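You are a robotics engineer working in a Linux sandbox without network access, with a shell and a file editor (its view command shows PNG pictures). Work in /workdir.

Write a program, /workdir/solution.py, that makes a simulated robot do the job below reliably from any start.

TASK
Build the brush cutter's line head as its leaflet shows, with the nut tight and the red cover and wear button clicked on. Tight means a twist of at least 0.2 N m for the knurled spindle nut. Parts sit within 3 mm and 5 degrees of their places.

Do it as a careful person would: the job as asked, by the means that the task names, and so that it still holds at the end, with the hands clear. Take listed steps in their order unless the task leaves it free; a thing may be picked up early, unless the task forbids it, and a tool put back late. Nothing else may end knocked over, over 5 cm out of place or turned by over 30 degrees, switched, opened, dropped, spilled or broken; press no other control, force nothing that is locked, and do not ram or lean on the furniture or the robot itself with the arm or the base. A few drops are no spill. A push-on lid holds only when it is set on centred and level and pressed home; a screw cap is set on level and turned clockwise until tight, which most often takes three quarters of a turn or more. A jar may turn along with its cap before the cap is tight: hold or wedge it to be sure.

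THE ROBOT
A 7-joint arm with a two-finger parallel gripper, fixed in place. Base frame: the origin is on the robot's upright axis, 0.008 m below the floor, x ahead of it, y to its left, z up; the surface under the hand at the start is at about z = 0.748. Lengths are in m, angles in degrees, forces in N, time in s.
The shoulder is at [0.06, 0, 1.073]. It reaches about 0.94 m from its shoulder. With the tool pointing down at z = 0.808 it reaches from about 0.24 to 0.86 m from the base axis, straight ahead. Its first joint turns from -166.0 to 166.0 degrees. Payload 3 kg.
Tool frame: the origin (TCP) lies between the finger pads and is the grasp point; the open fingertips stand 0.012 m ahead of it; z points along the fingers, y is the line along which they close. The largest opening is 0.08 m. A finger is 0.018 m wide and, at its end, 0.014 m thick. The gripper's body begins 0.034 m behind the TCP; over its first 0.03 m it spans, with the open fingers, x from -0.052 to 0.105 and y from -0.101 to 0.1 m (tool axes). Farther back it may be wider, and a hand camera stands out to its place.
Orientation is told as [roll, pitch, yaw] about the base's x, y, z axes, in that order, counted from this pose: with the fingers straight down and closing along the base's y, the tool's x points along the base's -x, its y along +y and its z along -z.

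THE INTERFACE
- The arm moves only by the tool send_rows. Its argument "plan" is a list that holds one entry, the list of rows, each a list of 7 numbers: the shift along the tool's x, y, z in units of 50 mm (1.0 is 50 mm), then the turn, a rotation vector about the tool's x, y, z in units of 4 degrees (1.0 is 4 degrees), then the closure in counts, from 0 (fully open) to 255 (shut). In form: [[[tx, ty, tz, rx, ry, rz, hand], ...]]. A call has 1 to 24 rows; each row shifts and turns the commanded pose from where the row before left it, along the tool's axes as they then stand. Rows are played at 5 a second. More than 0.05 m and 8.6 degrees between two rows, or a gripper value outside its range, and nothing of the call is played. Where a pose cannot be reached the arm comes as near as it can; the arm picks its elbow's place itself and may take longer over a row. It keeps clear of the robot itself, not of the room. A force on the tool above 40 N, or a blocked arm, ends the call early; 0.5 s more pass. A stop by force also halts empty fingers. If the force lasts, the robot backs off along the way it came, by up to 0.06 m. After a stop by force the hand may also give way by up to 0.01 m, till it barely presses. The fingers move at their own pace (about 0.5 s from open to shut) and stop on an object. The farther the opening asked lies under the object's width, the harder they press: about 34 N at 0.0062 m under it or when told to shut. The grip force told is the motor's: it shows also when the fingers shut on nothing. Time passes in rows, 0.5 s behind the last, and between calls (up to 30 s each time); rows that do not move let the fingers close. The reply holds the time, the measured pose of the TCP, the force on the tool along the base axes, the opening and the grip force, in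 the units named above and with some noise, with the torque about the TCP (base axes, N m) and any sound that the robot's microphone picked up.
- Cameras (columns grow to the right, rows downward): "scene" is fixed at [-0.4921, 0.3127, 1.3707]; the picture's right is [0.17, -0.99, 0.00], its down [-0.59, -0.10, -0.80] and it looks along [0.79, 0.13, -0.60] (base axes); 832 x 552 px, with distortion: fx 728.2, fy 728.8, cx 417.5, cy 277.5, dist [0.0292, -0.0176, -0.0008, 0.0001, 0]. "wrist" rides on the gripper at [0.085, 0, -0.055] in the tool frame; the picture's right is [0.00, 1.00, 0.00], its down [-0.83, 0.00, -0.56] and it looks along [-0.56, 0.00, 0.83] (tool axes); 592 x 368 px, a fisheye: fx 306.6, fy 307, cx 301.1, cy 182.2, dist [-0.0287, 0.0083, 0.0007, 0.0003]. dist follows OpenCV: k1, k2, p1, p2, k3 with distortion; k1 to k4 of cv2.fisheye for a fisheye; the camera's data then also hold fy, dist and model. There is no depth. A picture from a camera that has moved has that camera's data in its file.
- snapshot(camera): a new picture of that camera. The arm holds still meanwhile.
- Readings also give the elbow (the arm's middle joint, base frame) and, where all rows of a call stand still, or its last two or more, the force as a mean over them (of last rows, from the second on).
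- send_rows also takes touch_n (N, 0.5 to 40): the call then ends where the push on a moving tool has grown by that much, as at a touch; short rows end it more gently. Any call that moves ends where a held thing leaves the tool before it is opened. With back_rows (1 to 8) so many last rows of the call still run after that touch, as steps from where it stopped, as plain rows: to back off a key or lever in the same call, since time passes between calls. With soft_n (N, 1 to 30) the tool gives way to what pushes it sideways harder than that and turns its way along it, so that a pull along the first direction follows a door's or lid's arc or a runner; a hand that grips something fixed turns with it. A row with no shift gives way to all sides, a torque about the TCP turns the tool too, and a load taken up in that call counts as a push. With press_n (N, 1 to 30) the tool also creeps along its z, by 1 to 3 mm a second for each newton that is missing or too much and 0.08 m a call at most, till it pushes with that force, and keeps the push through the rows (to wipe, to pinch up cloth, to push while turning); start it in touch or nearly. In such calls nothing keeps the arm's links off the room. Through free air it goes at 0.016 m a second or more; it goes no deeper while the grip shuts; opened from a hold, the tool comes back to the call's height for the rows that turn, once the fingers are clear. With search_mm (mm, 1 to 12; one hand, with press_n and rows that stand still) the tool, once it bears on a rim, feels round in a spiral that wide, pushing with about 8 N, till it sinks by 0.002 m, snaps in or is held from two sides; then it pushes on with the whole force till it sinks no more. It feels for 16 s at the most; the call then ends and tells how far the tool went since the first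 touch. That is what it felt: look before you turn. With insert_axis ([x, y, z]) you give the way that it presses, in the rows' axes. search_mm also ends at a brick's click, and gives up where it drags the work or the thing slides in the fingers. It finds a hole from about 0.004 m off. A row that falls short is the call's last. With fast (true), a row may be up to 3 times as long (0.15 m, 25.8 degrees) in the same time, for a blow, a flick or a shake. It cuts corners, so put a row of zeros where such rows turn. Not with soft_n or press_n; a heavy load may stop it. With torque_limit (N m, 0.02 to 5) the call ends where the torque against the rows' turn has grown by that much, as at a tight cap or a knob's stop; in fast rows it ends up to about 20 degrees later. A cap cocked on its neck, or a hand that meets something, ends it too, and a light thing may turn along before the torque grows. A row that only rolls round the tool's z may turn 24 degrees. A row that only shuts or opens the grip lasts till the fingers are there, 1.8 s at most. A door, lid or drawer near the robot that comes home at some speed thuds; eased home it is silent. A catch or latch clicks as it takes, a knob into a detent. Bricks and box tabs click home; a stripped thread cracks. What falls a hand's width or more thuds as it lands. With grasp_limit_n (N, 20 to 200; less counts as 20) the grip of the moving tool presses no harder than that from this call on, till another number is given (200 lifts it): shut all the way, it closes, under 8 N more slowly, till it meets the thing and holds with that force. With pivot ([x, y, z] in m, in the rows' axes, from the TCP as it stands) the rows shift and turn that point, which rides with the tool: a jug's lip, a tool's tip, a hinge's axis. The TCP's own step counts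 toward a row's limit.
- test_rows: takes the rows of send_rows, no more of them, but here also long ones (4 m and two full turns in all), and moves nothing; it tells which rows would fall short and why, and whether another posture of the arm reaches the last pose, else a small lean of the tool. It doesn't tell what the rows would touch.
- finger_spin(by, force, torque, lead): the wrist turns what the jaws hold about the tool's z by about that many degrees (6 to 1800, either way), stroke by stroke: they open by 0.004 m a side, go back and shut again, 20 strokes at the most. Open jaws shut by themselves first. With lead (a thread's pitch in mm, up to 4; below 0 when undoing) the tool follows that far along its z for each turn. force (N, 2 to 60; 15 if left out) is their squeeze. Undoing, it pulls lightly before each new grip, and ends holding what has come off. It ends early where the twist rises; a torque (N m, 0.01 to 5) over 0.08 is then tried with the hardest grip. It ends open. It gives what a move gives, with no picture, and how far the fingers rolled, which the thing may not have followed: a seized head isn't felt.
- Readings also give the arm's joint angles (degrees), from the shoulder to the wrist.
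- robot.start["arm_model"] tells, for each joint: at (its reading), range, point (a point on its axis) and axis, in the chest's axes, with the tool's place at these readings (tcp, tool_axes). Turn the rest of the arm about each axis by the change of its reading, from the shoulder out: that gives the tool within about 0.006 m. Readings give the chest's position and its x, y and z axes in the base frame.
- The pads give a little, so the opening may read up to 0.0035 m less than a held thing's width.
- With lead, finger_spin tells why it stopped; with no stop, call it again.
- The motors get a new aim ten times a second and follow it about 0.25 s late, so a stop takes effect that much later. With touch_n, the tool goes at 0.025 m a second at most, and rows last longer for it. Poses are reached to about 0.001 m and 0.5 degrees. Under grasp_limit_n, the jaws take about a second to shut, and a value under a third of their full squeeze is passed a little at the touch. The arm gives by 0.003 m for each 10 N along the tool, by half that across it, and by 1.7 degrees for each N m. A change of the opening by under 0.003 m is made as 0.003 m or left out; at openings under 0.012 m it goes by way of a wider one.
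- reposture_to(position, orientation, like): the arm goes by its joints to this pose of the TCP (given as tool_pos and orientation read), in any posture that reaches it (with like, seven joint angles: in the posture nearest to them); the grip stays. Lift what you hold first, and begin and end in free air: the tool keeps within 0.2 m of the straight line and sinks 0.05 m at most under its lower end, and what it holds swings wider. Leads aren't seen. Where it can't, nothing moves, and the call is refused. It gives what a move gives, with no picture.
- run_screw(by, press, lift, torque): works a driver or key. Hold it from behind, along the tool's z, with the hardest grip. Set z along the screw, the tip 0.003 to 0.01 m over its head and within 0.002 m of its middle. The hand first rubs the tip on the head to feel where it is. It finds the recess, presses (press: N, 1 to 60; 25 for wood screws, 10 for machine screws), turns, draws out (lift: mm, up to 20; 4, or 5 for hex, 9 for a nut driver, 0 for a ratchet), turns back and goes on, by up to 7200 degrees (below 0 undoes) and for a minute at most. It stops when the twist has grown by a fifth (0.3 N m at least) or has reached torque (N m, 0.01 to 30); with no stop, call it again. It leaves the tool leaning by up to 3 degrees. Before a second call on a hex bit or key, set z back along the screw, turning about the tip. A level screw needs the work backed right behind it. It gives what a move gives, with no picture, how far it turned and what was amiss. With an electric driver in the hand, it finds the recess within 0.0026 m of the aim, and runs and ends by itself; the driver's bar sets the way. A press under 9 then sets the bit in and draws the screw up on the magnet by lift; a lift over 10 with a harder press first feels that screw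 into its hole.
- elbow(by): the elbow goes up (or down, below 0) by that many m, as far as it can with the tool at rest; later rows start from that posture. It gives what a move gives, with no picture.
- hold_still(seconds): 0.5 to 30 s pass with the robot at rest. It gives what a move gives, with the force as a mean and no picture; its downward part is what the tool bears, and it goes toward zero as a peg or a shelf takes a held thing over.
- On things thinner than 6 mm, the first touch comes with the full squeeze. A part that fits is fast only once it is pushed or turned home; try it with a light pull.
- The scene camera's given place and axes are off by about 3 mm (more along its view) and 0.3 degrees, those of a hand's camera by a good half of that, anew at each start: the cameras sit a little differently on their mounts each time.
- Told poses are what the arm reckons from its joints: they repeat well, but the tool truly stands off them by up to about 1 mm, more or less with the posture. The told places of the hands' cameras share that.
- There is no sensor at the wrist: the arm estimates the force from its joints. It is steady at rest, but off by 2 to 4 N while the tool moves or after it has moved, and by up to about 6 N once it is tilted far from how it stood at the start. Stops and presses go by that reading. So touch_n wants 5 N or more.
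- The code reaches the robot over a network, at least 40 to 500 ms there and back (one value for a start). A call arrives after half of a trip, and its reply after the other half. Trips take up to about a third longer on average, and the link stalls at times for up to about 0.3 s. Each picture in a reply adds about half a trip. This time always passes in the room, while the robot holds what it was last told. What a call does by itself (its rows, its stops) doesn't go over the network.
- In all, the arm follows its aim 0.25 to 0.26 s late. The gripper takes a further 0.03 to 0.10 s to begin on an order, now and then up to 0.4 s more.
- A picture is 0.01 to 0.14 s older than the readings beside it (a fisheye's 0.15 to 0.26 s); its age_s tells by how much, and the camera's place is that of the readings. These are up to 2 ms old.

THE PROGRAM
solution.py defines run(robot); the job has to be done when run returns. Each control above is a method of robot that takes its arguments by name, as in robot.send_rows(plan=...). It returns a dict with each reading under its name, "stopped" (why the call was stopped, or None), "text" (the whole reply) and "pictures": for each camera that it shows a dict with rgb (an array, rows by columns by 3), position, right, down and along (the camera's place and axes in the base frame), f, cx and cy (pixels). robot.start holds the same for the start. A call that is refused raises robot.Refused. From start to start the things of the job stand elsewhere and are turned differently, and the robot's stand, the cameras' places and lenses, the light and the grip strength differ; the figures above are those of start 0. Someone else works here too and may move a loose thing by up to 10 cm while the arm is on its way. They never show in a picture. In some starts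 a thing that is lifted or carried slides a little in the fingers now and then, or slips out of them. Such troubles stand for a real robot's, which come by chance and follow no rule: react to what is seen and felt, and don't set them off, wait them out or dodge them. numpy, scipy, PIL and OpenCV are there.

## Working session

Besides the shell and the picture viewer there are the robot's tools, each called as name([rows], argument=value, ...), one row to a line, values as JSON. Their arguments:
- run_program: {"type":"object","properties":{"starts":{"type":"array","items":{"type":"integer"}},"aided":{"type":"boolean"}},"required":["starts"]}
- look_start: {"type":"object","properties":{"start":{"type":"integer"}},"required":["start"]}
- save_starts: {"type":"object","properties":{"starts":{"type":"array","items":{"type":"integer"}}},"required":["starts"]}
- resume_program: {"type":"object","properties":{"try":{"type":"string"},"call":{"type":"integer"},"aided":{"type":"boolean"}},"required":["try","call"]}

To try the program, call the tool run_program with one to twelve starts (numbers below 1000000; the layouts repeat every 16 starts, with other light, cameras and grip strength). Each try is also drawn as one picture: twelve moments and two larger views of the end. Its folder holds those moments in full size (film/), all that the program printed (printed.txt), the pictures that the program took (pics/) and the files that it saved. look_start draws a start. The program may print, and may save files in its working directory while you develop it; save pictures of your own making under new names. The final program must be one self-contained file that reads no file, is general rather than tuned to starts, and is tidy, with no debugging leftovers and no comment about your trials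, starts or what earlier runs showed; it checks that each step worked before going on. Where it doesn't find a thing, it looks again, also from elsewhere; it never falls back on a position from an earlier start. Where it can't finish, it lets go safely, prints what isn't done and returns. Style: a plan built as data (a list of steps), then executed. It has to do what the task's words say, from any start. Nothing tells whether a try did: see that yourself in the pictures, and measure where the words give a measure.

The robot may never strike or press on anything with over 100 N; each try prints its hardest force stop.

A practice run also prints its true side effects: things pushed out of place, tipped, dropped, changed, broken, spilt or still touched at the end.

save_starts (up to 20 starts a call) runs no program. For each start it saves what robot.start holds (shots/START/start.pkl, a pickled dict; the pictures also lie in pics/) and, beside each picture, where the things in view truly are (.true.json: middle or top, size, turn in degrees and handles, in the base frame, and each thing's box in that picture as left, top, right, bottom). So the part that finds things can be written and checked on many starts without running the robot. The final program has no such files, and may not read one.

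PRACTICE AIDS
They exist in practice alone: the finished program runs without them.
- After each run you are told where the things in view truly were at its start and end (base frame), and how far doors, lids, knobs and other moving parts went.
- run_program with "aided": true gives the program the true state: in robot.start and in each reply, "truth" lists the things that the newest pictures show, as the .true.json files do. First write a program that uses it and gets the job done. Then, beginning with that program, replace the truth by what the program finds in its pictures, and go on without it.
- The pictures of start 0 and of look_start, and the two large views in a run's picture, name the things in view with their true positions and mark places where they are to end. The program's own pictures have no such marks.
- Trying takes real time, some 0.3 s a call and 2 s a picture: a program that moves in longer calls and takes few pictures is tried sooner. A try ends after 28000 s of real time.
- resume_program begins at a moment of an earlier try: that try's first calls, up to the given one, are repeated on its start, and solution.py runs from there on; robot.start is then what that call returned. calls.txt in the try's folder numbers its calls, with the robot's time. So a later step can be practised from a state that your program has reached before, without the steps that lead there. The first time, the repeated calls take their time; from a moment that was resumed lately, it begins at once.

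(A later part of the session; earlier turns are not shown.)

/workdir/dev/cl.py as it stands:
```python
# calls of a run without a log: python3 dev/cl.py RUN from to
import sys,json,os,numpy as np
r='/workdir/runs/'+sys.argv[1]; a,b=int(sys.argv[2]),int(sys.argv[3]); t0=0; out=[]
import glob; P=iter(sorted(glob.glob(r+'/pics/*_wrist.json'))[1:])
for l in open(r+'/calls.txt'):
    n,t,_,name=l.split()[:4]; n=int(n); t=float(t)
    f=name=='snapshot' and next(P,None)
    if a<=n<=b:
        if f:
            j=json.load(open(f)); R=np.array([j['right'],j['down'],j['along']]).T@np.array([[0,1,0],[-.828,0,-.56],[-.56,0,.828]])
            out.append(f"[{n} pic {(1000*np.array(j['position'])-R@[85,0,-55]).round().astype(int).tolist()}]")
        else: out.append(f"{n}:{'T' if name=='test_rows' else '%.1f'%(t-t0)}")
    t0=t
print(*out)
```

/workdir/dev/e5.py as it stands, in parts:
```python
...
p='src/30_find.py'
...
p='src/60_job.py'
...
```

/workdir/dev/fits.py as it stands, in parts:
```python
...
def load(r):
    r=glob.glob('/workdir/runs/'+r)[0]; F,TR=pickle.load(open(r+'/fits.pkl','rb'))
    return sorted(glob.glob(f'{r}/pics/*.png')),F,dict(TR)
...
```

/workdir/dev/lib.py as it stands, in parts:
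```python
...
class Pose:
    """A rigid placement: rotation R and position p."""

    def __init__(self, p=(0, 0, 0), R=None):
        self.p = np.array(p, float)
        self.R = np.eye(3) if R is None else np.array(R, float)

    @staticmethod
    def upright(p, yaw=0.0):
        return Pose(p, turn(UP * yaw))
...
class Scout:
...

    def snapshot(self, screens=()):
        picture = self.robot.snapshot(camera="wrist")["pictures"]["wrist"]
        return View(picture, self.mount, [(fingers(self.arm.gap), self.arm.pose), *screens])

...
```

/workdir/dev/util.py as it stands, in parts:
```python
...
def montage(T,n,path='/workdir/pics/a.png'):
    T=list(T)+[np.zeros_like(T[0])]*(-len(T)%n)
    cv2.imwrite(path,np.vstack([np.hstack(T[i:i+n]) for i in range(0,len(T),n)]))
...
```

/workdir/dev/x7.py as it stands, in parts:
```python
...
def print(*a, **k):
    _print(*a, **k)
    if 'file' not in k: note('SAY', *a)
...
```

View /workdir/pics/a.png

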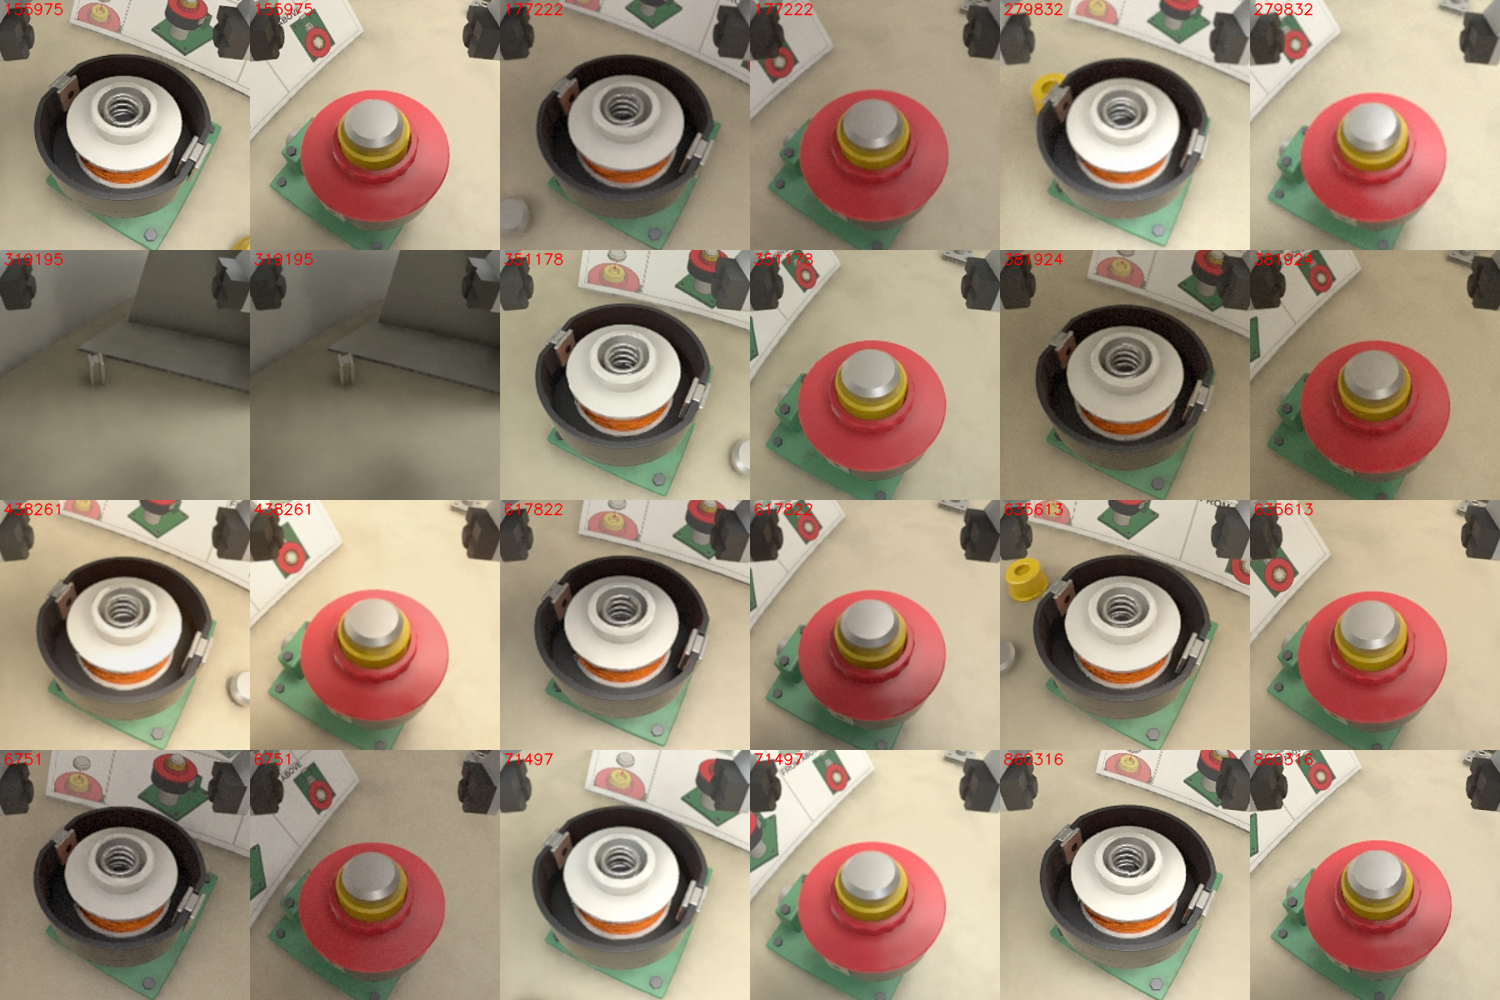

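run_program(starts=[628128,714065,745250,357507,72420,328213,375814,861479,324136,507305,733450,334331])

```text
start 628128: the program ran to its end; ended at 690 s after 392 calls; force stops 0; side effects: none; picture: runs/086_start628128/film.png
truly, at the start (base frame, m): grass cup middle [0.237, 0.379, 0.74], turned 17.0 degrees; drive plate middle [-0.03, 0.656, 0.74], turned 68.0 degrees; spool housing middle [0.019, 0.451, 0.752], turned 132.0 degrees; line eyelet middle [0.388, 0.59, 0.743], turned 94.0 degrees; line eyelet middle [0.095, 0.751, 0.743], turned -101.0 degrees; bump spring middle [0.432, 0.426, 0.744], turned -51.0 degrees; wound line spool middle [0.354, 0.468, 0.753], turned -177.0 degrees; bump knob middle [0.53, 0.341, 0.748], turned 105.0 degrees; knurled spindle nut middle [0.146, 0.406, 0.745], turned -153.0 degrees; spool cover middle [0.499, 0.516, 0.744], turned -31.0 degrees; wear button middle [0.098, 0.597, 0.741], turned -59.0 degrees
truly, at the end (base frame, m): spool housing middle [0.24, 0.51, 0.817], turned 172.0 degrees; line eyelet middle [0.197, 0.517, 0.824], turned 171.0 degrees; line eyelet middle [0.284, 0.504, 0.824], turned -8.0 degrees; bump knob middle [0.24, 0.511, 0.844], turned 139.0 degrees; spool cover middle [0.24, 0.51, 0.839], turned -7.0 degrees; wear button middle [0.24, 0.511, 0.86], turned -76.0 degrees; line head leaflet middle [0.344, 0.768, 0.866], turned -5.0 degrees
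The line head is built.

start 714065: the program ran to its end; ended at 860 s after 469 calls; force stops 0; side effects: none; picture: runs/086_start714065/film.png
truly, at the start (base frame, m): grass cup middle [0.359, 0.21, 0.736], turned 140.0 degrees; drive plate middle [0.312, 0.525, 0.736], turned 10.0 degrees; spool housing middle [0.448, 0.439, 0.748], turned -27.0 degrees; line eyelet middle [0.38, 0.509, 0.74], turned -26.0 degrees; line eyelet middle [0.474, 0.187, 0.74], turned -139.0 degrees; bump spring middle [0.548, 0.022, 0.741], turned 152.0 degrees; wound line spool middle [0.599, 0.132, 0.749], turned -33.0 degrees; bump knob middle [0.688, 0.033, 0.744], turned 11.0 degrees; knurled spindle nut middle [0.254, 0.298, 0.741], turned 54.0 degrees; spool cover middle [0.775, 0.141, 0.74], turned -144.0 degrees; wear button middle [0.553, 0.407, 0.738], turned -36.0 degrees; base gasket middle [0.723, -0.084, 0.746], turned -42.0 degrees; cylinder head middle [0.82, 0.003, 0.744], turned -42.0 degrees
truly, at the end (base frame, m): spool housing middle [0.496, 0.278, 0.813], turned -42.0 degrees; line eyelet middle [0.464, 0.308, 0.821], turned 137.0 degrees; bump knob middle [0.497, 0.279, 0.841], turned 59.0 degrees; spool cover middle [0.496, 0.278, 0.835], turned -126.0 degrees; wear button middle [0.497, 0.279, 0.857], turned -39.0 degrees; line head leaflet middle [0.682, 0.486, 0.863], turned -40.0 degrees
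Trying to fit the bump knob: it slipped out of the fingers.
The line head is built.

start 745250: the program ran to its end; ended at 681 s after 397 calls; force stops 0; side effects: none; picture: runs/086_start745250/film.png
truly, at the start (base frame, m): grass cup middle [0.35, 0.378, 0.746], turned 124.0 degrees; drive plate middle [0.121, 0.699, 0.746], turned 139.0 degrees; spool housing middle [0.049, 0.5, 0.758], turned -21.0 degrees; line eyelet middle [0.167, 0.621, 0.749], turned 43.0 degrees; line eyelet middle [0.158, 0.491, 0.749], turned 3.0 degrees; bump spring middle [0.465, 0.534, 0.75], turned -39.0 degrees; wound line spool middle [0.355, 0.491, 0.759], turned -135.0 degrees; bump knob middle [0.232, 0.489, 0.754], turned 21.0 degrees; knurled spindle nut middle [0.263, 0.415, 0.751], turned -14.0 degrees; spool cover middle [0.62, 0.584, 0.75], turned 160.0 degrees; wear button middle [0.509, 0.467, 0.747], turned 28.0 degrees
truly, at the end (base frame, m): spool housing middle [0.327, 0.578, 0.823], turned 0.0 degrees; line eyelet middle [0.282, 0.578, 0.831], turned -1.0 degrees; line eyelet middle [0.371, 0.578, 0.831], turned -1.0 degrees; bump knob middle [0.327, 0.578, 0.851], turned 20.0 degrees; spool cover middle [0.327, 0.578, 0.845], turned -177.0 degrees; wear button middle [0.327, 0.578, 0.866], turned 47.0 degrees; line head leaflet middle [0.408, 0.812, 0.873], turned -8.0 degrees
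The line head is built.

start 357507: the program ran to its end; ended at 727 s after 411 calls; force stops 0; side effects: none; picture: runs/086_start357507/film.png
truly, at the start (base frame, m): grass cup middle [0.448, 0.401, 0.752], turned 44.0 degrees; drive plate middle [0.387, 0.232, 0.752], turned 156.0 degrees; spool housing middle [0.278, 0.398, 0.764], turned -118.0 degrees; line eyelet middle [0.639, 0.415, 0.755], turned -159.0 degrees; line eyelet middle [0.482, 0.707, 0.755], turned 128.0 degrees; bump spring middle [0.645, 0.325, 0.756], turned -160.0 degrees; wound line spool middle [0.485, 0.261, 0.765], turned -108.0 degrees; bump knob middle [0.571, 0.105, 0.76], turned -52.0 degrees; knurled spindle nut middle [0.409, 0.577, 0.757], turned -12.0 degrees; spool cover middle [0.77, 0.16, 0.756], turned -34.0 degrees; wear button middle [0.658, 0.255, 0.753], turned 159.0 degrees
truly, at the end (base frame, m): spool housing middle [0.516, 0.345, 0.829], turned 140.0 degrees; line eyelet middle [0.482, 0.373, 0.836], turned 139.0 degrees; line eyelet middle [0.55, 0.316, 0.836], turned 139.0 degrees; bump knob middle [0.516, 0.345, 0.856], turned -23.0 degrees; spool cover middle [0.516, 0.345, 0.851], turned 5.0 degrees; wear button middle [0.516, 0.345, 0.872], turned 179.0 degrees; line head leaflet middle [0.743, 0.503, 0.878], turned -44.0 degrees
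truly, parts that move: door lever turns from 0 (shut) to 40 (open) degrees: -0 at the start, -0 to -0 on the way, -0 at the end
The line head is built.

start 72420: the program ran to its end; ended at 751 s after 423 calls; force stops 0; side effects: none; picture: runs/086_start72420/film.png
truly, at the start (base frame, m): grass cup middle [0.487, 0.174, 0.739], turned -179.0 degrees; drive plate middle [0.28, 0.356, 0.739], turned -85.0 degrees; spool housing middle [0.412, 0.446, 0.751], turned -104.0 degrees; line eyelet middle [0.527, 0.473, 0.743], turned -59.0 degrees; line eyelet middle [0.471, 0.551, 0.743], turned 159.0 degrees; bump spring middle [0.426, 0.293, 0.744], turned 97.0 degrees; wound line spool middle [0.613, 0.164, 0.752], turned 66.0 degrees; bump knob middle [0.737, 0.279, 0.747], turned -157.0 degrees; knurled spindle nut middle [0.438, 0.602, 0.744], turned 138.0 degrees; spool cover middle [0.83, 0.17, 0.743], turned -158.0 degrees; wear button middle [0.505, 0.273, 0.741], turned 122.0 degrees
truly, at the end (base frame, m): spool housing middle [0.565, 0.314, 0.816], turned 140.0 degrees; line eyelet middle [0.531, 0.342, 0.824], turned -40.0 degrees; line eyelet middle [0.599, 0.285, 0.824], turned 140.0 degrees; bump knob middle [0.565, 0.315, 0.844], turned -147.0 degrees; spool cover middle [0.565, 0.314, 0.838], turned -138.0 degrees; wear button middle [0.565, 0.315, 0.86], turned 112.0 degrees; line head leaflet middle [0.784, 0.478, 0.866], turned -42.0 degrees
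truly, parts that move: door lever turns from 0 (shut) to 40 (open) degrees: -0 at the start, -0 to -0 on the way, -0 at the end
Trying to fit the spindle nut: it slipped out of the fingers.
The line head is built.

start 328213: the program ran to its end; ended at 783 s after 433 calls; force stops 0; side effects: none; picture: runs/086_start328213/film.png
truly, at the start (base frame, m): grass cup middle [0.341, 0.344, 0.747], turned 157.0 degrees; drive plate middle [0.501, 0.57, 0.747], turned 41.0 degrees; spool housing middle [0.432, 0.403, 0.759], turned -137.0 degrees; line eyelet middle [0.68, 0.121, 0.751], turned 82.0 degrees; line eyelet middle [0.517, 0.195, 0.751], turned 62.0 degrees; bump spring middle [0.633, -0.025, 0.752], turned 108.0 degrees; wound line spool middle [0.596, 0.148, 0.76], turned -146.0 degrees; bump knob middle [0.443, 0.152, 0.755], turned 146.0 degrees; knurled spindle nut middle [0.455, 0.291, 0.752], turned -145.0 degrees; spool cover middle [0.719, 0.021, 0.751], turned -151.0 degrees; wear button middle [0.662, 0.205, 0.749], turned 73.0 degrees; line head leaflet middle [0.751, 0.449, 0.874], turned -52.0 degrees
truly, at the end (base frame, m): spool housing middle [0.561, 0.252, 0.824], turned 134.0 degrees; line eyelet middle [0.591, 0.22, 0.832], turned 134.0 degrees; line eyelet middle [0.53, 0.284, 0.832], turned -46.0 degrees; bump knob middle [0.561, 0.252, 0.852], turned 150.0 degrees; spool cover middle [0.561, 0.252, 0.846], turned -127.0 degrees; wear button middle [0.561, 0.252, 0.868], turned -23.0 degrees; line head leaflet middle [0.751, 0.449, 0.874], turned -52.0 degrees
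Trying to fit the drive plate: it slipped out of the fingers.
Trying to fit the bump spring: it slipped out of the fingers.
The line head is built.

start 375814: the program ran to its end; ended at 698 s after 394 calls; force stops 0; side effects: none; picture: runs/086_start375814/film.png
truly, at the start (base frame, m): grass cup middle [0.455, 0.18, 0.752], turned -143.0 degrees; drive plate middle [0.416, 0.334, 0.752], turned -23.0 degrees; spool housing middle [0.481, 0.438, 0.764], turned -162.0 degrees; line eyelet middle [0.752, 0.313, 0.755], turned -114.0 degrees; line eyelet middle [0.312, 0.395, 0.755], turned -73.0 degrees; bump spring middle [0.524, 0.145, 0.756], turned 103.0 degrees; wound line spool middle [0.747, 0.166, 0.765], turned 137.0 degrees; bump knob middle [0.568, 0.094, 0.76], turned -38.0 degrees; knurled spindle nut middle [0.568, 0.376, 0.757], turned -171.0 degrees; spool cover middle [0.78, 0.024, 0.756], turned -149.0 degrees; wear button middle [0.498, 0.261, 0.753], turned -36.0 degrees
truly, at the end (base frame, m): spool housing middle [0.602, 0.265, 0.829], turned 132.0 degrees; line eyelet middle [0.632, 0.232, 0.836], turned -48.0 degrees; line eyelet middle [0.572, 0.298, 0.836], turned -48.0 degrees; bump knob middle [0.602, 0.266, 0.857], turned -19.0 degrees; spool cover middle [0.602, 0.265, 0.851], turned -118.0 degrees; wear button middle [0.602, 0.266, 0.872], turned -46.0 degrees; line head leaflet middle [0.797, 0.476, 0.878], turned -55.0 degrees
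The line head is built.

start 861479: the program ran to its end; ended at 736 s after 419 calls; force stops 0; side effects: none; picture: runs/086_start861479/film.png
truly, at the start (base frame, m): grass cup middle [0.236, 0.441, 0.754], turned -87.0 degrees; drive plate middle [0.408, 0.353, 0.754], turned 54.0 degrees; spool housing middle [0.392, 0.535, 0.766], turned -57.0 degrees; line eyelet middle [0.286, 0.489, 0.758], turned 169.0 degrees; line eyelet middle [0.572, 0.274, 0.758], turned -164.0 degrees; bump spring middle [0.445, 0.428, 0.759], turned -139.0 degrees; wound line spool middle [0.686, 0.169, 0.767], turned 161.0 degrees; bump knob middle [0.654, 0.292, 0.762], turned -34.0 degrees; knurled spindle nut middle [0.479, 0.596, 0.759], turned -113.0 degrees; spool cover middle [0.792, 0.235, 0.758], turned -30.0 degrees; wear button middle [0.703, 0.374, 0.756], turned 103.0 degrees
truly, at the end (base frame, m): spool housing middle [0.554, 0.387, 0.831], turned -41.0 degrees; line eyelet middle [0.52, 0.416, 0.839], turned 138.0 degrees; bump knob middle [0.554, 0.388, 0.859], turned -3.0 degrees; spool cover middle [0.554, 0.387, 0.853], turned -10.0 degrees; wear button middle [0.554, 0.388, 0.874], turned -46.0 degrees; line head leaflet middle [0.726, 0.58, 0.881], turned -39.0 degrees
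The line head is built.

start 324136: the program ran to its end; ended at 3634 s after 1353 calls; force stops 0; side effects: none; picture: runs/086_start324136/film.png
truly, at the start (base frame, m): grass cup middle [0.096, 0.552, 0.756], turned -94.0 degrees; drive plate middle [0.007, 0.37, 0.756], turned 83.0 degrees; spool housing middle [0.12, 0.428, 0.768], turned -5.0 degrees; line eyelet middle [0.344, 0.658, 0.759], turned 19.0 degrees; line eyelet middle [0.016, 0.629, 0.759], turned 66.0 degrees; bump spring middle [0.412, 0.6, 0.76], turned 53.0 degrees; wound line spool middle [0.513, 0.353, 0.769], turned -54.0 degrees; bump knob middle [0.202, 0.58, 0.764], turned 86.0 degrees; knurled spindle nut middle [0.478, 0.569, 0.761], turned -117.0 degrees; spool cover middle [0.353, 0.386, 0.76], turned -170.0 degrees; wear button middle [0.472, 0.452, 0.757], turned 95.0 degrees
truly, at the end (base frame, m): spool housing middle [0.305, 0.52, 0.833], turned -7.0 degrees; line eyelet middle [0.113, 0.615, 0.759], turned -3.0 degrees; line eyelet middle [0.016, 0.629, 0.759], turned 66.0 degrees; bump spring middle [0.412, 0.6, 0.76], turned 53.0 degrees; wound line spool middle [0.513, 0.353, 0.769], turned -54.0 degrees; bump knob middle [0.202, 0.58, 0.764], turned 86.0 degrees; knurled spindle nut middle [0.377, 0.539, 0.761], turned -106.0 degrees; spool cover middle [0.353, 0.386, 0.76], turned -170.0 degrees; wear button middle [0.472, 0.452, 0.757], turned 95.0 degrees; line head leaflet middle [0.357, 0.796, 0.882], turned -10.0 degrees; cylinder head middle [0.729, 0.493, 0.764], turned -5.0 degrees; base gasket middle [0.703, 0.365, 0.765], turned -5.0 degrees
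Trying to fit the spindle nut: it slipped out of the fingers.
Trying to fit the spindle nut: it could not be taken the right way.
Trying to fit the spindle nut: it could not be taken the right way.
Trying to fit the spindle nut: it could not be taken the right way.
Trying to fit the spindle nut: it could not be taken the right way.
Trying to fit the spindle nut: it could not be taken the right way.
Trying to fit the spindle nut: it could not be taken the right way.
Trying to fit the spindle nut: it could not be taken the right way.
Trying to fit the spindle nut: it could not be taken the right way.
Trying to fit the spindle nut: it could not be taken the right way.
Not done: fit the spindle nut, check the housing under the tight nut, fit the first eyelet, fit the second eyelet, fit the bump spring, fit the line spool, fit the bump knob, fit the spool cover, fit the wear button.

start 507305: the program ran to its end; ended at 705 s after 401 calls; force stops 0; side effects: none; picture: runs/086_start507305/film.png
truly, at the start (base frame, m): grass cup middle [0.393, 0.398, 0.747], turned -129.0 degrees; drive plate middle [0.092, 0.62, 0.747], turned -52.0 degrees; spool housing middle [0.091, 0.477, 0.759], turned -35.0 degrees; line eyelet middle [-0.008, 0.409, 0.751], turned -35.0 degrees; line eyelet middle [0.115, 0.765, 0.751], turned 153.0 degrees; bump spring middle [0.202, 0.464, 0.752], turned -48.0 degrees; wound line spool middle [0.431, 0.525, 0.76], turned 154.0 degrees; bump knob middle [0.267, 0.466, 0.755], turned -81.0 degrees; knurled spindle nut middle [0.192, 0.533, 0.752], turned 87.0 degrees; spool cover middle [0.57, 0.571, 0.751], turned 168.0 degrees; wear button middle [0.492, 0.415, 0.749], turned 62.0 degrees
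truly, at the end (base frame, m): spool housing middle [0.295, 0.578, 0.824], turned -4.0 degrees; line eyelet middle [0.252, 0.581, 0.832], turned -4.0 degrees; line eyelet middle [0.339, 0.575, 0.832], turned 176.0 degrees; bump knob middle [0.295, 0.579, 0.852], turned -85.0 degrees; spool cover middle [0.295, 0.578, 0.847], turned -176.0 degrees; wear button middle [0.295, 0.579, 0.868], turned 89.0 degrees; line head leaflet middle [0.389, 0.817, 0.874], turned -6.0 degrees
The line head is built.

start 733450: the program ran to its end; ended at 736 s after 383 calls; force stops 0; side effects: none; picture: runs/086_start733450/film.png
truly, at the start (base frame, m): grass cup middle [0.437, 0.259, 0.755], turned 97.0 degrees; drive plate middle [0.327, 0.269, 0.754], turned 130.0 degrees; spool housing middle [0.414, 0.428, 0.766], turned -78.0 degrees; line eyelet middle [0.317, 0.466, 0.758], turned 125.0 degrees; line eyelet middle [0.205, 0.282, 0.758], turned -172.0 degrees; bump spring middle [0.548, 0.356, 0.759], turned 65.0 degrees; wound line spool middle [0.5, 0.074, 0.768], turned 142.0 degrees; bump knob middle [0.645, 0.07, 0.762], turned -49.0 degrees; knurled spindle nut middle [0.365, 0.212, 0.76], turned -168.0 degrees; spool cover middle [0.778, 0.031, 0.759], turned 150.0 degrees; wear button middle [0.619, 0.158, 0.756], turned -146.0 degrees
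truly, at the end (base frame, m): spool housing middle [0.525, 0.226, 0.832], turned -45.0 degrees; line eyelet middle [0.494, 0.256, 0.839], turned 135.0 degrees; bump knob middle [0.526, 0.226, 0.859], turned -34.0 degrees; spool cover middle [0.525, 0.226, 0.854], turned -175.0 degrees; wear button middle [0.526, 0.226, 0.875], turned 129.0 degrees; line head leaflet middle [0.757, 0.38, 0.881], turned -39.0 degrees
The line head is built.

start 334331: the program ran to its end; ended at 1122 s after 632 calls; force stops 1, the hardest at 40 N; side effects: none; picture: runs/086_start334331/film.png
truly, at the start (base frame, m): grass cup middle [0.126, 0.637, 0.74], turned -66.0 degrees; drive plate middle [-0.015, 0.721, 0.74], turned -175.0 degrees; spool housing middle [0.093, 0.477, 0.752], turned -26.0 degrees; line eyelet middle [0.239, 0.461, 0.743], turned -93.0 degrees; line eyelet middle [0.044, 0.771, 0.743], turned 128.0 degrees; bump spring middle [0.37, 0.498, 0.744], turned -51.0 degrees; wound line spool middle [0.452, 0.627, 0.753], turned 119.0 degrees; bump knob middle [0.405, 0.39, 0.748], turned -128.0 degrees; knurled spindle nut middle [0.083, 0.38, 0.745], turned 27.0 degrees; spool cover middle [0.525, 0.5, 0.744], turned -173.0 degrees; wear button middle [0.325, 0.409, 0.741], turned 124.0 degrees
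truly, at the end (base frame, m): spool housing middle [0.257, 0.529, 0.817], turned 0.0 degrees; line eyelet middle [0.213, 0.53, 0.824], turned 0.0 degrees; line eyelet middle [0.302, 0.53, 0.824], turned 0.0 degrees; bump knob middle [0.258, 0.53, 0.844], turned -175.0 degrees; spool cover middle [0.257, 0.529, 0.839], turned -155.0 degrees; wear button middle [0.258, 0.53, 0.86], turned 124.0 degrees; line head leaflet middle [0.295, 0.808, 0.866], turned -2.0 degrees
Trying to fit the first eyelet: it slipped out of the fingers.
Trying to fit the first eyelet: it slipped out of the fingers.
Trying to fit the second eyelet: the fingers did not get round it.
Trying to fit the second eyelet: the fingers did not get round it.
Trying to fit the bump knob: it slipped out of the fingers.
Trying to fit the bump knob: it slipped out of the fingers.
The line head is built.
```

```bash
cd /workdir && python3 dev/cl.py 086_start324136 125 215; cat src/20_vision.py | sed -n 95,195p; cat src/30_find.py | sed -n 40,140p
```

```text
125:3.8 126:1.0 127:1.4 128:3.3 [129 pic [375, 540, 825]] 130:3.7 [131 pic [310, 551, 918]] 132:T 133:2.5 [134 pic [418, 486, 918]] 135:1.0 136:4.4 137:1.0 [138 pic [341, 482, 918]] 139:2.0 140:1.6 141:1.9 142:1.0 143:1.0 144:1.4 145:3.3 [146 pic [384, 543, 822]] 147:5.2 [148 pic [385, 537, 823]] 149:3.3 [150 pic [376, 539, 824]] 151:14.9 [152 pic [311, 552, 918]] 153:2.0 [154 pic [417, 486, 918]] 155:T 156:6.8 157:1.8 [158 pic [342, 481, 918]] 159:2.9 [160 pic [384, 543, 822]] 161:5.3 [162 pic [385, 537, 822]] 163:3.4 [164 pic [375, 540, 825]] 165:15.3 166:1.0 [167 pic [311, 552, 918]] 168:3.1 [169 pic [418, 487, 918]] 170:T 171:6.8 172:1.7 [173 pic [341, 481, 917]] 174:2.8 [175 pic [384, 542, 822]] 176:5.3 [177 pic [385, 537, 822]] 178:3.4 [179 pic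 [7, 369, 766]] 180:14.4 [181 pic [376, 540, 825]] 182:2.0 [183 pic [311, 552, 918]] 184:T 185:6.9 186:1.7 [187 pic [417, 486, 918]] 188:2.8 [189 pic [341, 481, 917]] 190:5.3 [191 pic [384, 542, 822]] 192:3.4 [193 pic [385, 536, 822]] 194:15.2 195:1.0 [196 pic [376, 540, 825]] 197:3.0 [198 pic [310, 552, 918]] 199:T 200:6.7 201:1.7 [202 pic [418, 486, 918]] 203:2.8 [204 pic [341, 481, 918]] 205:5.2 [206 pic [384, 542, 823]] 207:3.4 [208 pic [385, 537, 823]] 209:16.2 210:1.0 [211 pic [376, 539, 825]] 212:3.1 [213 pic [311, 551, 918]] 214:T 215:6.8
        """The edges in sight: points in the shape's frame, their pixels and their normals in the picture."""
        points, tangents = (shape.when_tipped if pose.tipped else shape).edges_from(pose.local(self.pose.p))
        world = pose.apply(points)
        uv = self.project(world)
        along = self.project(pose.apply(points + 0.1 * tangents)) - uv
        size = np.linalg.norm(along, axis=1)
        keep = self.shows(uv) & (size > 0.03 * self.picture["f"] / length(pose.p - self.pose.p))
        keep[keep] = unscreened(world[keep], self.pose.p, self.screens)
        along = along[keep] / size[keep, None]
        return points[keep], uv[keep], np.c_[-along[:, 1], along[:, 0]]

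    def agreement(self, uv, normals, blur):
        """How well the picture's edges run as the normals say, per point, from -1 to 1."""
        doubled = np.c_[normals[:, 0] ** 2 - normals[:, 1] ** 2, 2 * normals[:, 0] * normals[:, 1]]
        return (sample(self.field(blur), uv) * doubled.astype(np.float32)).sum(axis=-1)

    def nearest_edges(self, uv, normals, reach):
        """Distance in pixels, along each normal, to the likeliest edge, and a weight for it."""
        steps = np.arange(-reach - 1.0, reach + 1.01, 0.5)
        line = uv[:, None] + steps[None, :, None] * normals[:, None]
        aside = normals[:, None, ::-1] * (1, -1)
        profile = sum(sample(self.tone, line + k * aside) for k in (-1, 0, 1)) / 3
        slope = np.linalg.norm(profile[:, 2:] - profile[:, :-2], axis=2)
        left, mid, right = slope[:, :-2], slope[:, 1:-1], slope[:, 2:]
        steps = steps[2:-2]
        merit = np.sqrt(mid) * ((mid >= left) & (mid > right)) * np.exp(-(steps / reach) ** 2)
        at = (np.arange(len(uv)), merit.argmax(axis=1))
        between = 0.25 * (right[at] - left[at]) / np.maximum(2 * mid[at] - left[at] - right[at], 1e-6)
        weight = (merit[at] > 0) * mid[at] ** 2 / (mid[at] ** 2 + 0.04 ** 2)
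        return steps[at[1]] + np.clip(between, -0.25, 0.25), weight


def match(shape, pose, views, blur=0.6):
    """Mean agreement of the shape's edges with the pictures: about 0 for chance, over 0.4 for a good fit."""
    found = [view.agreement(uv, normals, blur) for view in views
             for _, uv, normals in [view.edges(shape, pose)] if len(uv)]
    return float(sum(map(np.sum, found)) / max(sum(map(len, found)), 40))


def weakest_match(shape, pose, view):
    """The match in the direction in which it is poorest; a mere straight line gets about 0."""
    _, uv, normals = view.edges(shape, pose)
    agreement = view.agreement(uv, normals, 0.6) if len(uv) else 0
    return float(np.linalg.eigvals(np.linalg.solve(normals.T @ normals + np.eye(2), normals.T * agreement @ normals)).real.min())


def sweep(shape, poses, views, shifts, blur):
    """The best of all given poses under all given shifts, with its mean agreement."""
    best = (-1.0, poses[0])
    for pose in poses:
        total, count = np.zeros(len(shifts)), 0
        for view in views:
            points, uv, normals = view.edges(shape, pose)
            if len(uv):
                thin = slice(None, None, 1 + len(uv) // 200)
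                world = pose.apply(points[thin])
                rates = np.stack([view.project(world + axis) - uv[thin] for axis in np.eye(3)])
                total += view.agreement(uv[thin] + np.tensordot(shifts, rates, 1), normals[thin], blur).sum(axis=1)
                count += len(world)
        if count and total.max() / count > best[0]:
            best = (total.max() / count, pose.shifted(shifts[total.argmax()]))
    return best


def grid(reach, step):
    """Level shifts that fill a disc."""
    run = np.arange(-int(reach / step), int(reach / step) + 1) * step
    a, b = (v.ravel() for v in np.meshgrid(run, run))
    return np.c_[a, b, np.zeros(len(a))][np.hypot(a, b) <= reach + 1e-6]


def edge_equations(shape, pose, view, reach):
    """Weighted linear equations for a nudge of the pose (first six columns) and of the camera (last six)."""
    points, uv, normals = view.edges(shape, pose)
    if not len(uv):
        return np.zeros((0, 12)), np.zeros(0), np.zeros(0)
    offsets, weights = view.nearest_edges(uv, normals, reach)
    moved = [view.project(pose.nudged(step).apply(points)) for step in 0.01 * np.eye(6)]
    moved += [view.project(pose.apply(points), view.pose @ Pose().nudged(step)) for step in 0.01 * np.eye(6)]
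    return ((np.array(moved) - uv) * normals).sum(axis=2).T / 0.01, offsets, weights


def robust_solve(rates, offsets, weights, reach, spread, drift):
    """Least squares that discounts outliers; each unknown, with its drift so far, is held to its spread."""
    answer, prior = np.zeros(rates.shape[1]), 1 / np.asarray(spread, float) ** 2
    for scale in (reach, reach / 2, reach / 3, reach / 3):
        trust = weights / (1 + ((offsets - rates @ answer) / scale) ** 2) ** 2
        answer = np.linalg.solve((rates.T * trust) @ rates + np.diag(prior), (rates.T * trust) @ offsets - prior * drift)
    return answer


def refine(shape, pose, views, spread, axes=np.eye(3), reaches=(4, 3, 2, 2)):
    """Fits the pose to the pictures. `spread` tells how free it is along and about the given axes."""
    basis, drift = np.kron(np.eye(2), axes), np.zeros(6)
    for reach in reaches:
        rates, offsets, weights = (np.concatenate(c) for c in zip(*(edge_equations(shape, pose, v, reach) for v in views)))
        step = robust_solve(rates[:, :6] @ basis, offsets, weights, reach, spread, drift)
        pose, drift = pose.nudged(basis @ step), drift + step
    return pose


        step = robust_solve(rates, offsets, weights, reach, spread, np.r_[np.zeros(6), mount])
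        head, mount = head.nudged(step[:6]), mount + step[6:]
        for view in views:
            view.remount(mount)
    return head, mount


def nearest_views(views, point, count=2):
    """The closest views that have the point in plain sight."""
    around = point + grid(10, 10)
    return sorted((v for v in views if v.sees(around).all()), key=lambda v: length(v.pose.p - point))[:count]


class Chart:
    """A map of the bench top, made from some views, that tells where there is any detail."""
    CELL = 3.0

    def __init__(self, views, frame, low, high):
        self.views = views
        x, y = np.meshgrid(*(np.arange(a, b, self.CELL) for a, b in zip(low, high)))
        self.places = frame.apply(np.stack([x, y, 0 * x], axis=-1))
        points = self.places + 12 * UP
        total, weights = np.zeros(x.shape), np.full(x.shape, 1e-3)
        for view in views:
            weight = view.sees(points.reshape(-1, 3)).reshape(x.shape) * (300 / np.linalg.norm(points - view.pose.p, axis=2)) ** 4
            total, weights = total + weight * sample(view.busyness(), view.project(points)), weights + weight
        self.detail = (total / weights).astype(np.float32)

    def spots(self, radius, room):
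        """Places where a blob of about that radius stands out, each with its strength from 0 to 1; the strongest first.

        `room` gives the distance of points from the things that are known already.
        """
        size = 0.7 * (radius + 4) / self.CELL
        unknown = room(self.places.reshape(-1, 3) + 3 * UP).reshape(self.detail.shape) > 3
        xx, yy, xy = (ndimage.gaussian_filter(self.detail * unknown, size, order, mode="nearest") for order in ((0, 2), (2, 0), (1, 1)))
        strength = -6 * size ** 2 * ((xx + yy) / 2 + np.hypot((xx - yy) / 2, xy))
        peaks = (strength == ndimage.maximum_filter(strength, int(size) + 2)) & (strength > 0.1)
        return sorted(zip(self.places[peaks], np.minimum(strength[peaks], 1)), key=lambda spot: -spot[1])

    def crowded(self):
        """The places that are taken up by something."""
        return self.places[cv2.GaussianBlur(self.detail, (0, 0), 3) > 0.5]


def fit_resting(shape, lie, place, views, reach):
    """Fits a shape that lies as the rotation vector says, in any direction, within reach of a place."""
    pixel = length(views[0].pose.p - place) / views[0].picture["f"]
    yaws = range(0, 180, 15) if shape is EYELET or lie[1] % 180 == lie[0] == 0 else range(0, 360, 15)
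    plainly_round = shape is not EYELET and len(yaws) == 12
    for guesses, shifts, blur in (((0,) if plainly_round else yaws, grid(reach, max(1.3 * pixel, reach / 22)), 1.0),
                                  ((0,) if plainly_round and not shape.keyed else yaws, grid(3 * pixel, 0.6 * pixel), 0.6)):
        pose = sweep(shape, [shape.resting(place, turn(UP * yaw) @ turn(lie)) for yaw in guesses], views, shifts, blur)[1]
        place = np.array([*shape.middle(pose)[:2], place[2]])
    return refine(shape, pose, views, ON_BENCH, reaches=(3, 2, 2, 2))


def has_colour(part, pose, views):
    colours = (view.colour_of(pose.apply(0.6 * part.shape.height * UP), part.shape.radius) for view in views)
    return any(np.all((colour > part.colour[0]) & (colour < part.colour[1])) for colour in colours)


def lies_apart(shape, pose, room):
    """Whether the shape, in that pose, keeps out of the things that are known already."""
    return room(shape.middle(pose)[None])[0] > 0.5 * shape.radius - 2


def find_part(part, lies, chart, room):
    """Fits of the part at the chart's spots, as (score, pose), the likeliest first."""
    fits, shape = [], part.shape
    for place, strength in chart.spots(shape.radius, room)[:16]:
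        views = nearest_views(chart.views, place + 10 * UP)
        if views:
            poses = [fit_resting(shape, lie, place, views, 0.9 * shape.radius + 2) for lie in lies]
            score, pose = max(((match(shape, pose, views), pose) for pose in poses), key=lambda fit: fit[0])
            if lies_apart(shape, pose, room) and (pose.tipped or has_colour(part, pose, views)):
                fits.append((score * (strength if shape.radius < 12 else 1), pose))
    return sorted((fit for fit in fits if fit[0] > 0.25 * part.least_match[fit[1].tipped]), key=lambda fit: -fit[0])


def fit_near(shape, pose, views, shifts, spread, turns):
    """Fits a shape that lies as the pose says, but for one of the shifts and, if that would show, of the turns."""
    turns = turns if shape.keyed or 10 < pose.tilt < 170 else (0,)
    guesses = [pose.nudged(np.r_[0, 0, 0, UP * yaw]) for yaw in turns]
    guesses = [guess.shifted(shape.middle(pose) - shape.middle(guess)) for guess in guesses]
    pose = refine(shape, sweep(shape, guesses, views, shifts, 1.0)[1], views, spread)
    return match(shape, pose, views), pose


def strict_match(shape, pose, views):
    """The match after a small refit to each view, which has to hold for edges of all directions."""
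    refits = [(fit_near(shape, pose, [view], grid(2, 0.4), ON_BENCH, range(-6, 7, 3)), view) for view in views]
    return np.mean([(score, 3 * weakest_match(shape, refit, view)) for (score, refit), view in refits], axis=0).min()


def stacked(shifts, heights):
    return np.vstack([shifts + height * UP for height in heights])
```

```bash
cd /workdir/dev && cat > t72.py <<'E'
from util import *
run=sys.argv[1]; P=sorted(glob.glob(f'/workdir/runs/{run}/pics/*_wrist.png'),key=lambda p:int(p.split('/')[-1].split('_')[0]))
def tool(f):
    j=json.load(open(f[:-4]+'.json')); R=np.array([j['right'],j['down'],j['along']]).T@np.array([[0,1,0],[-.828,0,-.56],[-.56,0,.828]])
    return (1000*np.array(j['position'])-R@[85,0,-55]).round().astype(int).tolist()
a,b=int(sys.argv[2]),int(sys.argv[3])
C=[int(l.split()[0]) for l in open(f'/workdir/runs/{run}/calls.txt') if l.split()[3]=='snapshot']
print(len(P),len(C)); print(*[f"{i}:c{C[i-1]}{tool(p)}" for i,p in enumerate(P) if a<=i<=b])
if len(sys.argv)>4:
    T=[]
    for i in map(int,sys.argv[4:]):
        im=cv2.imread(P[i])[::-1,::-1]; im=(255*(im/255)**.6).astype('uint8')[54:314,146:446]; im=cv2.resize(im,None,fx=1.6,fy=1.6,interpolation=cv2.INTER_CUBIC); cv2.putText(im,str(i),(3,14),0,.5,(0,0,255),1); T.append(im)
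    montage(T,3)
E
python3 t72.py 086_start324136 30 66
```

```text
533 532
30:c78[305, 521, 874] 31:c81[7, 369, 821] 32:c85[7, 369, 766] 33:c89[304, 520, 861] 34:c95[303, 521, 877] 35:c97[305, 521, 877] 36:c100[342, 658, 820] 37:c104[343, 657, 765] 38:c115[150, 394, 829] 39:c119[149, 393, 774] 40:c123[334, 485, 870] 41:c129[303, 520, 901] 42:c131[305, 521, 901] 43:c134[477, 570, 822] 44:c138[476, 571, 767] 45:c146[279, 535, 918] 46:c148[388, 475, 918] 47:c150[312, 467, 918] 48:c152[384, 537, 822] 49:c154[385, 537, 822] 50:c158[375, 540, 825] 51:c160[310, 552, 918] 52:c162[418, 487, 918] 53:c164[342, 482, 918] 54:c167[385, 543, 822] 55:c169[385, 537, 822] 56:c173[376, 540, 825] 57:c175[311, 552, 918] 58:c177[418, 487, 918] 59:c179[342, 481, 918] 60:c181[384, 536, 822] 61:c183[385, 536, 822] 62:c187[375, 540, 825] 63:c189[311, 552, 918] 64:c191[418, 486, 918] 65:c193[341, 482, 918] 66:c196[384, 543, 823]
```

```bash
cd /workdir/dev && python3 t72.py 086_start324136 0 0 43 48 49 50 56 53
```

```text
533 532
0:c1350[-14, 378, 1086]
```

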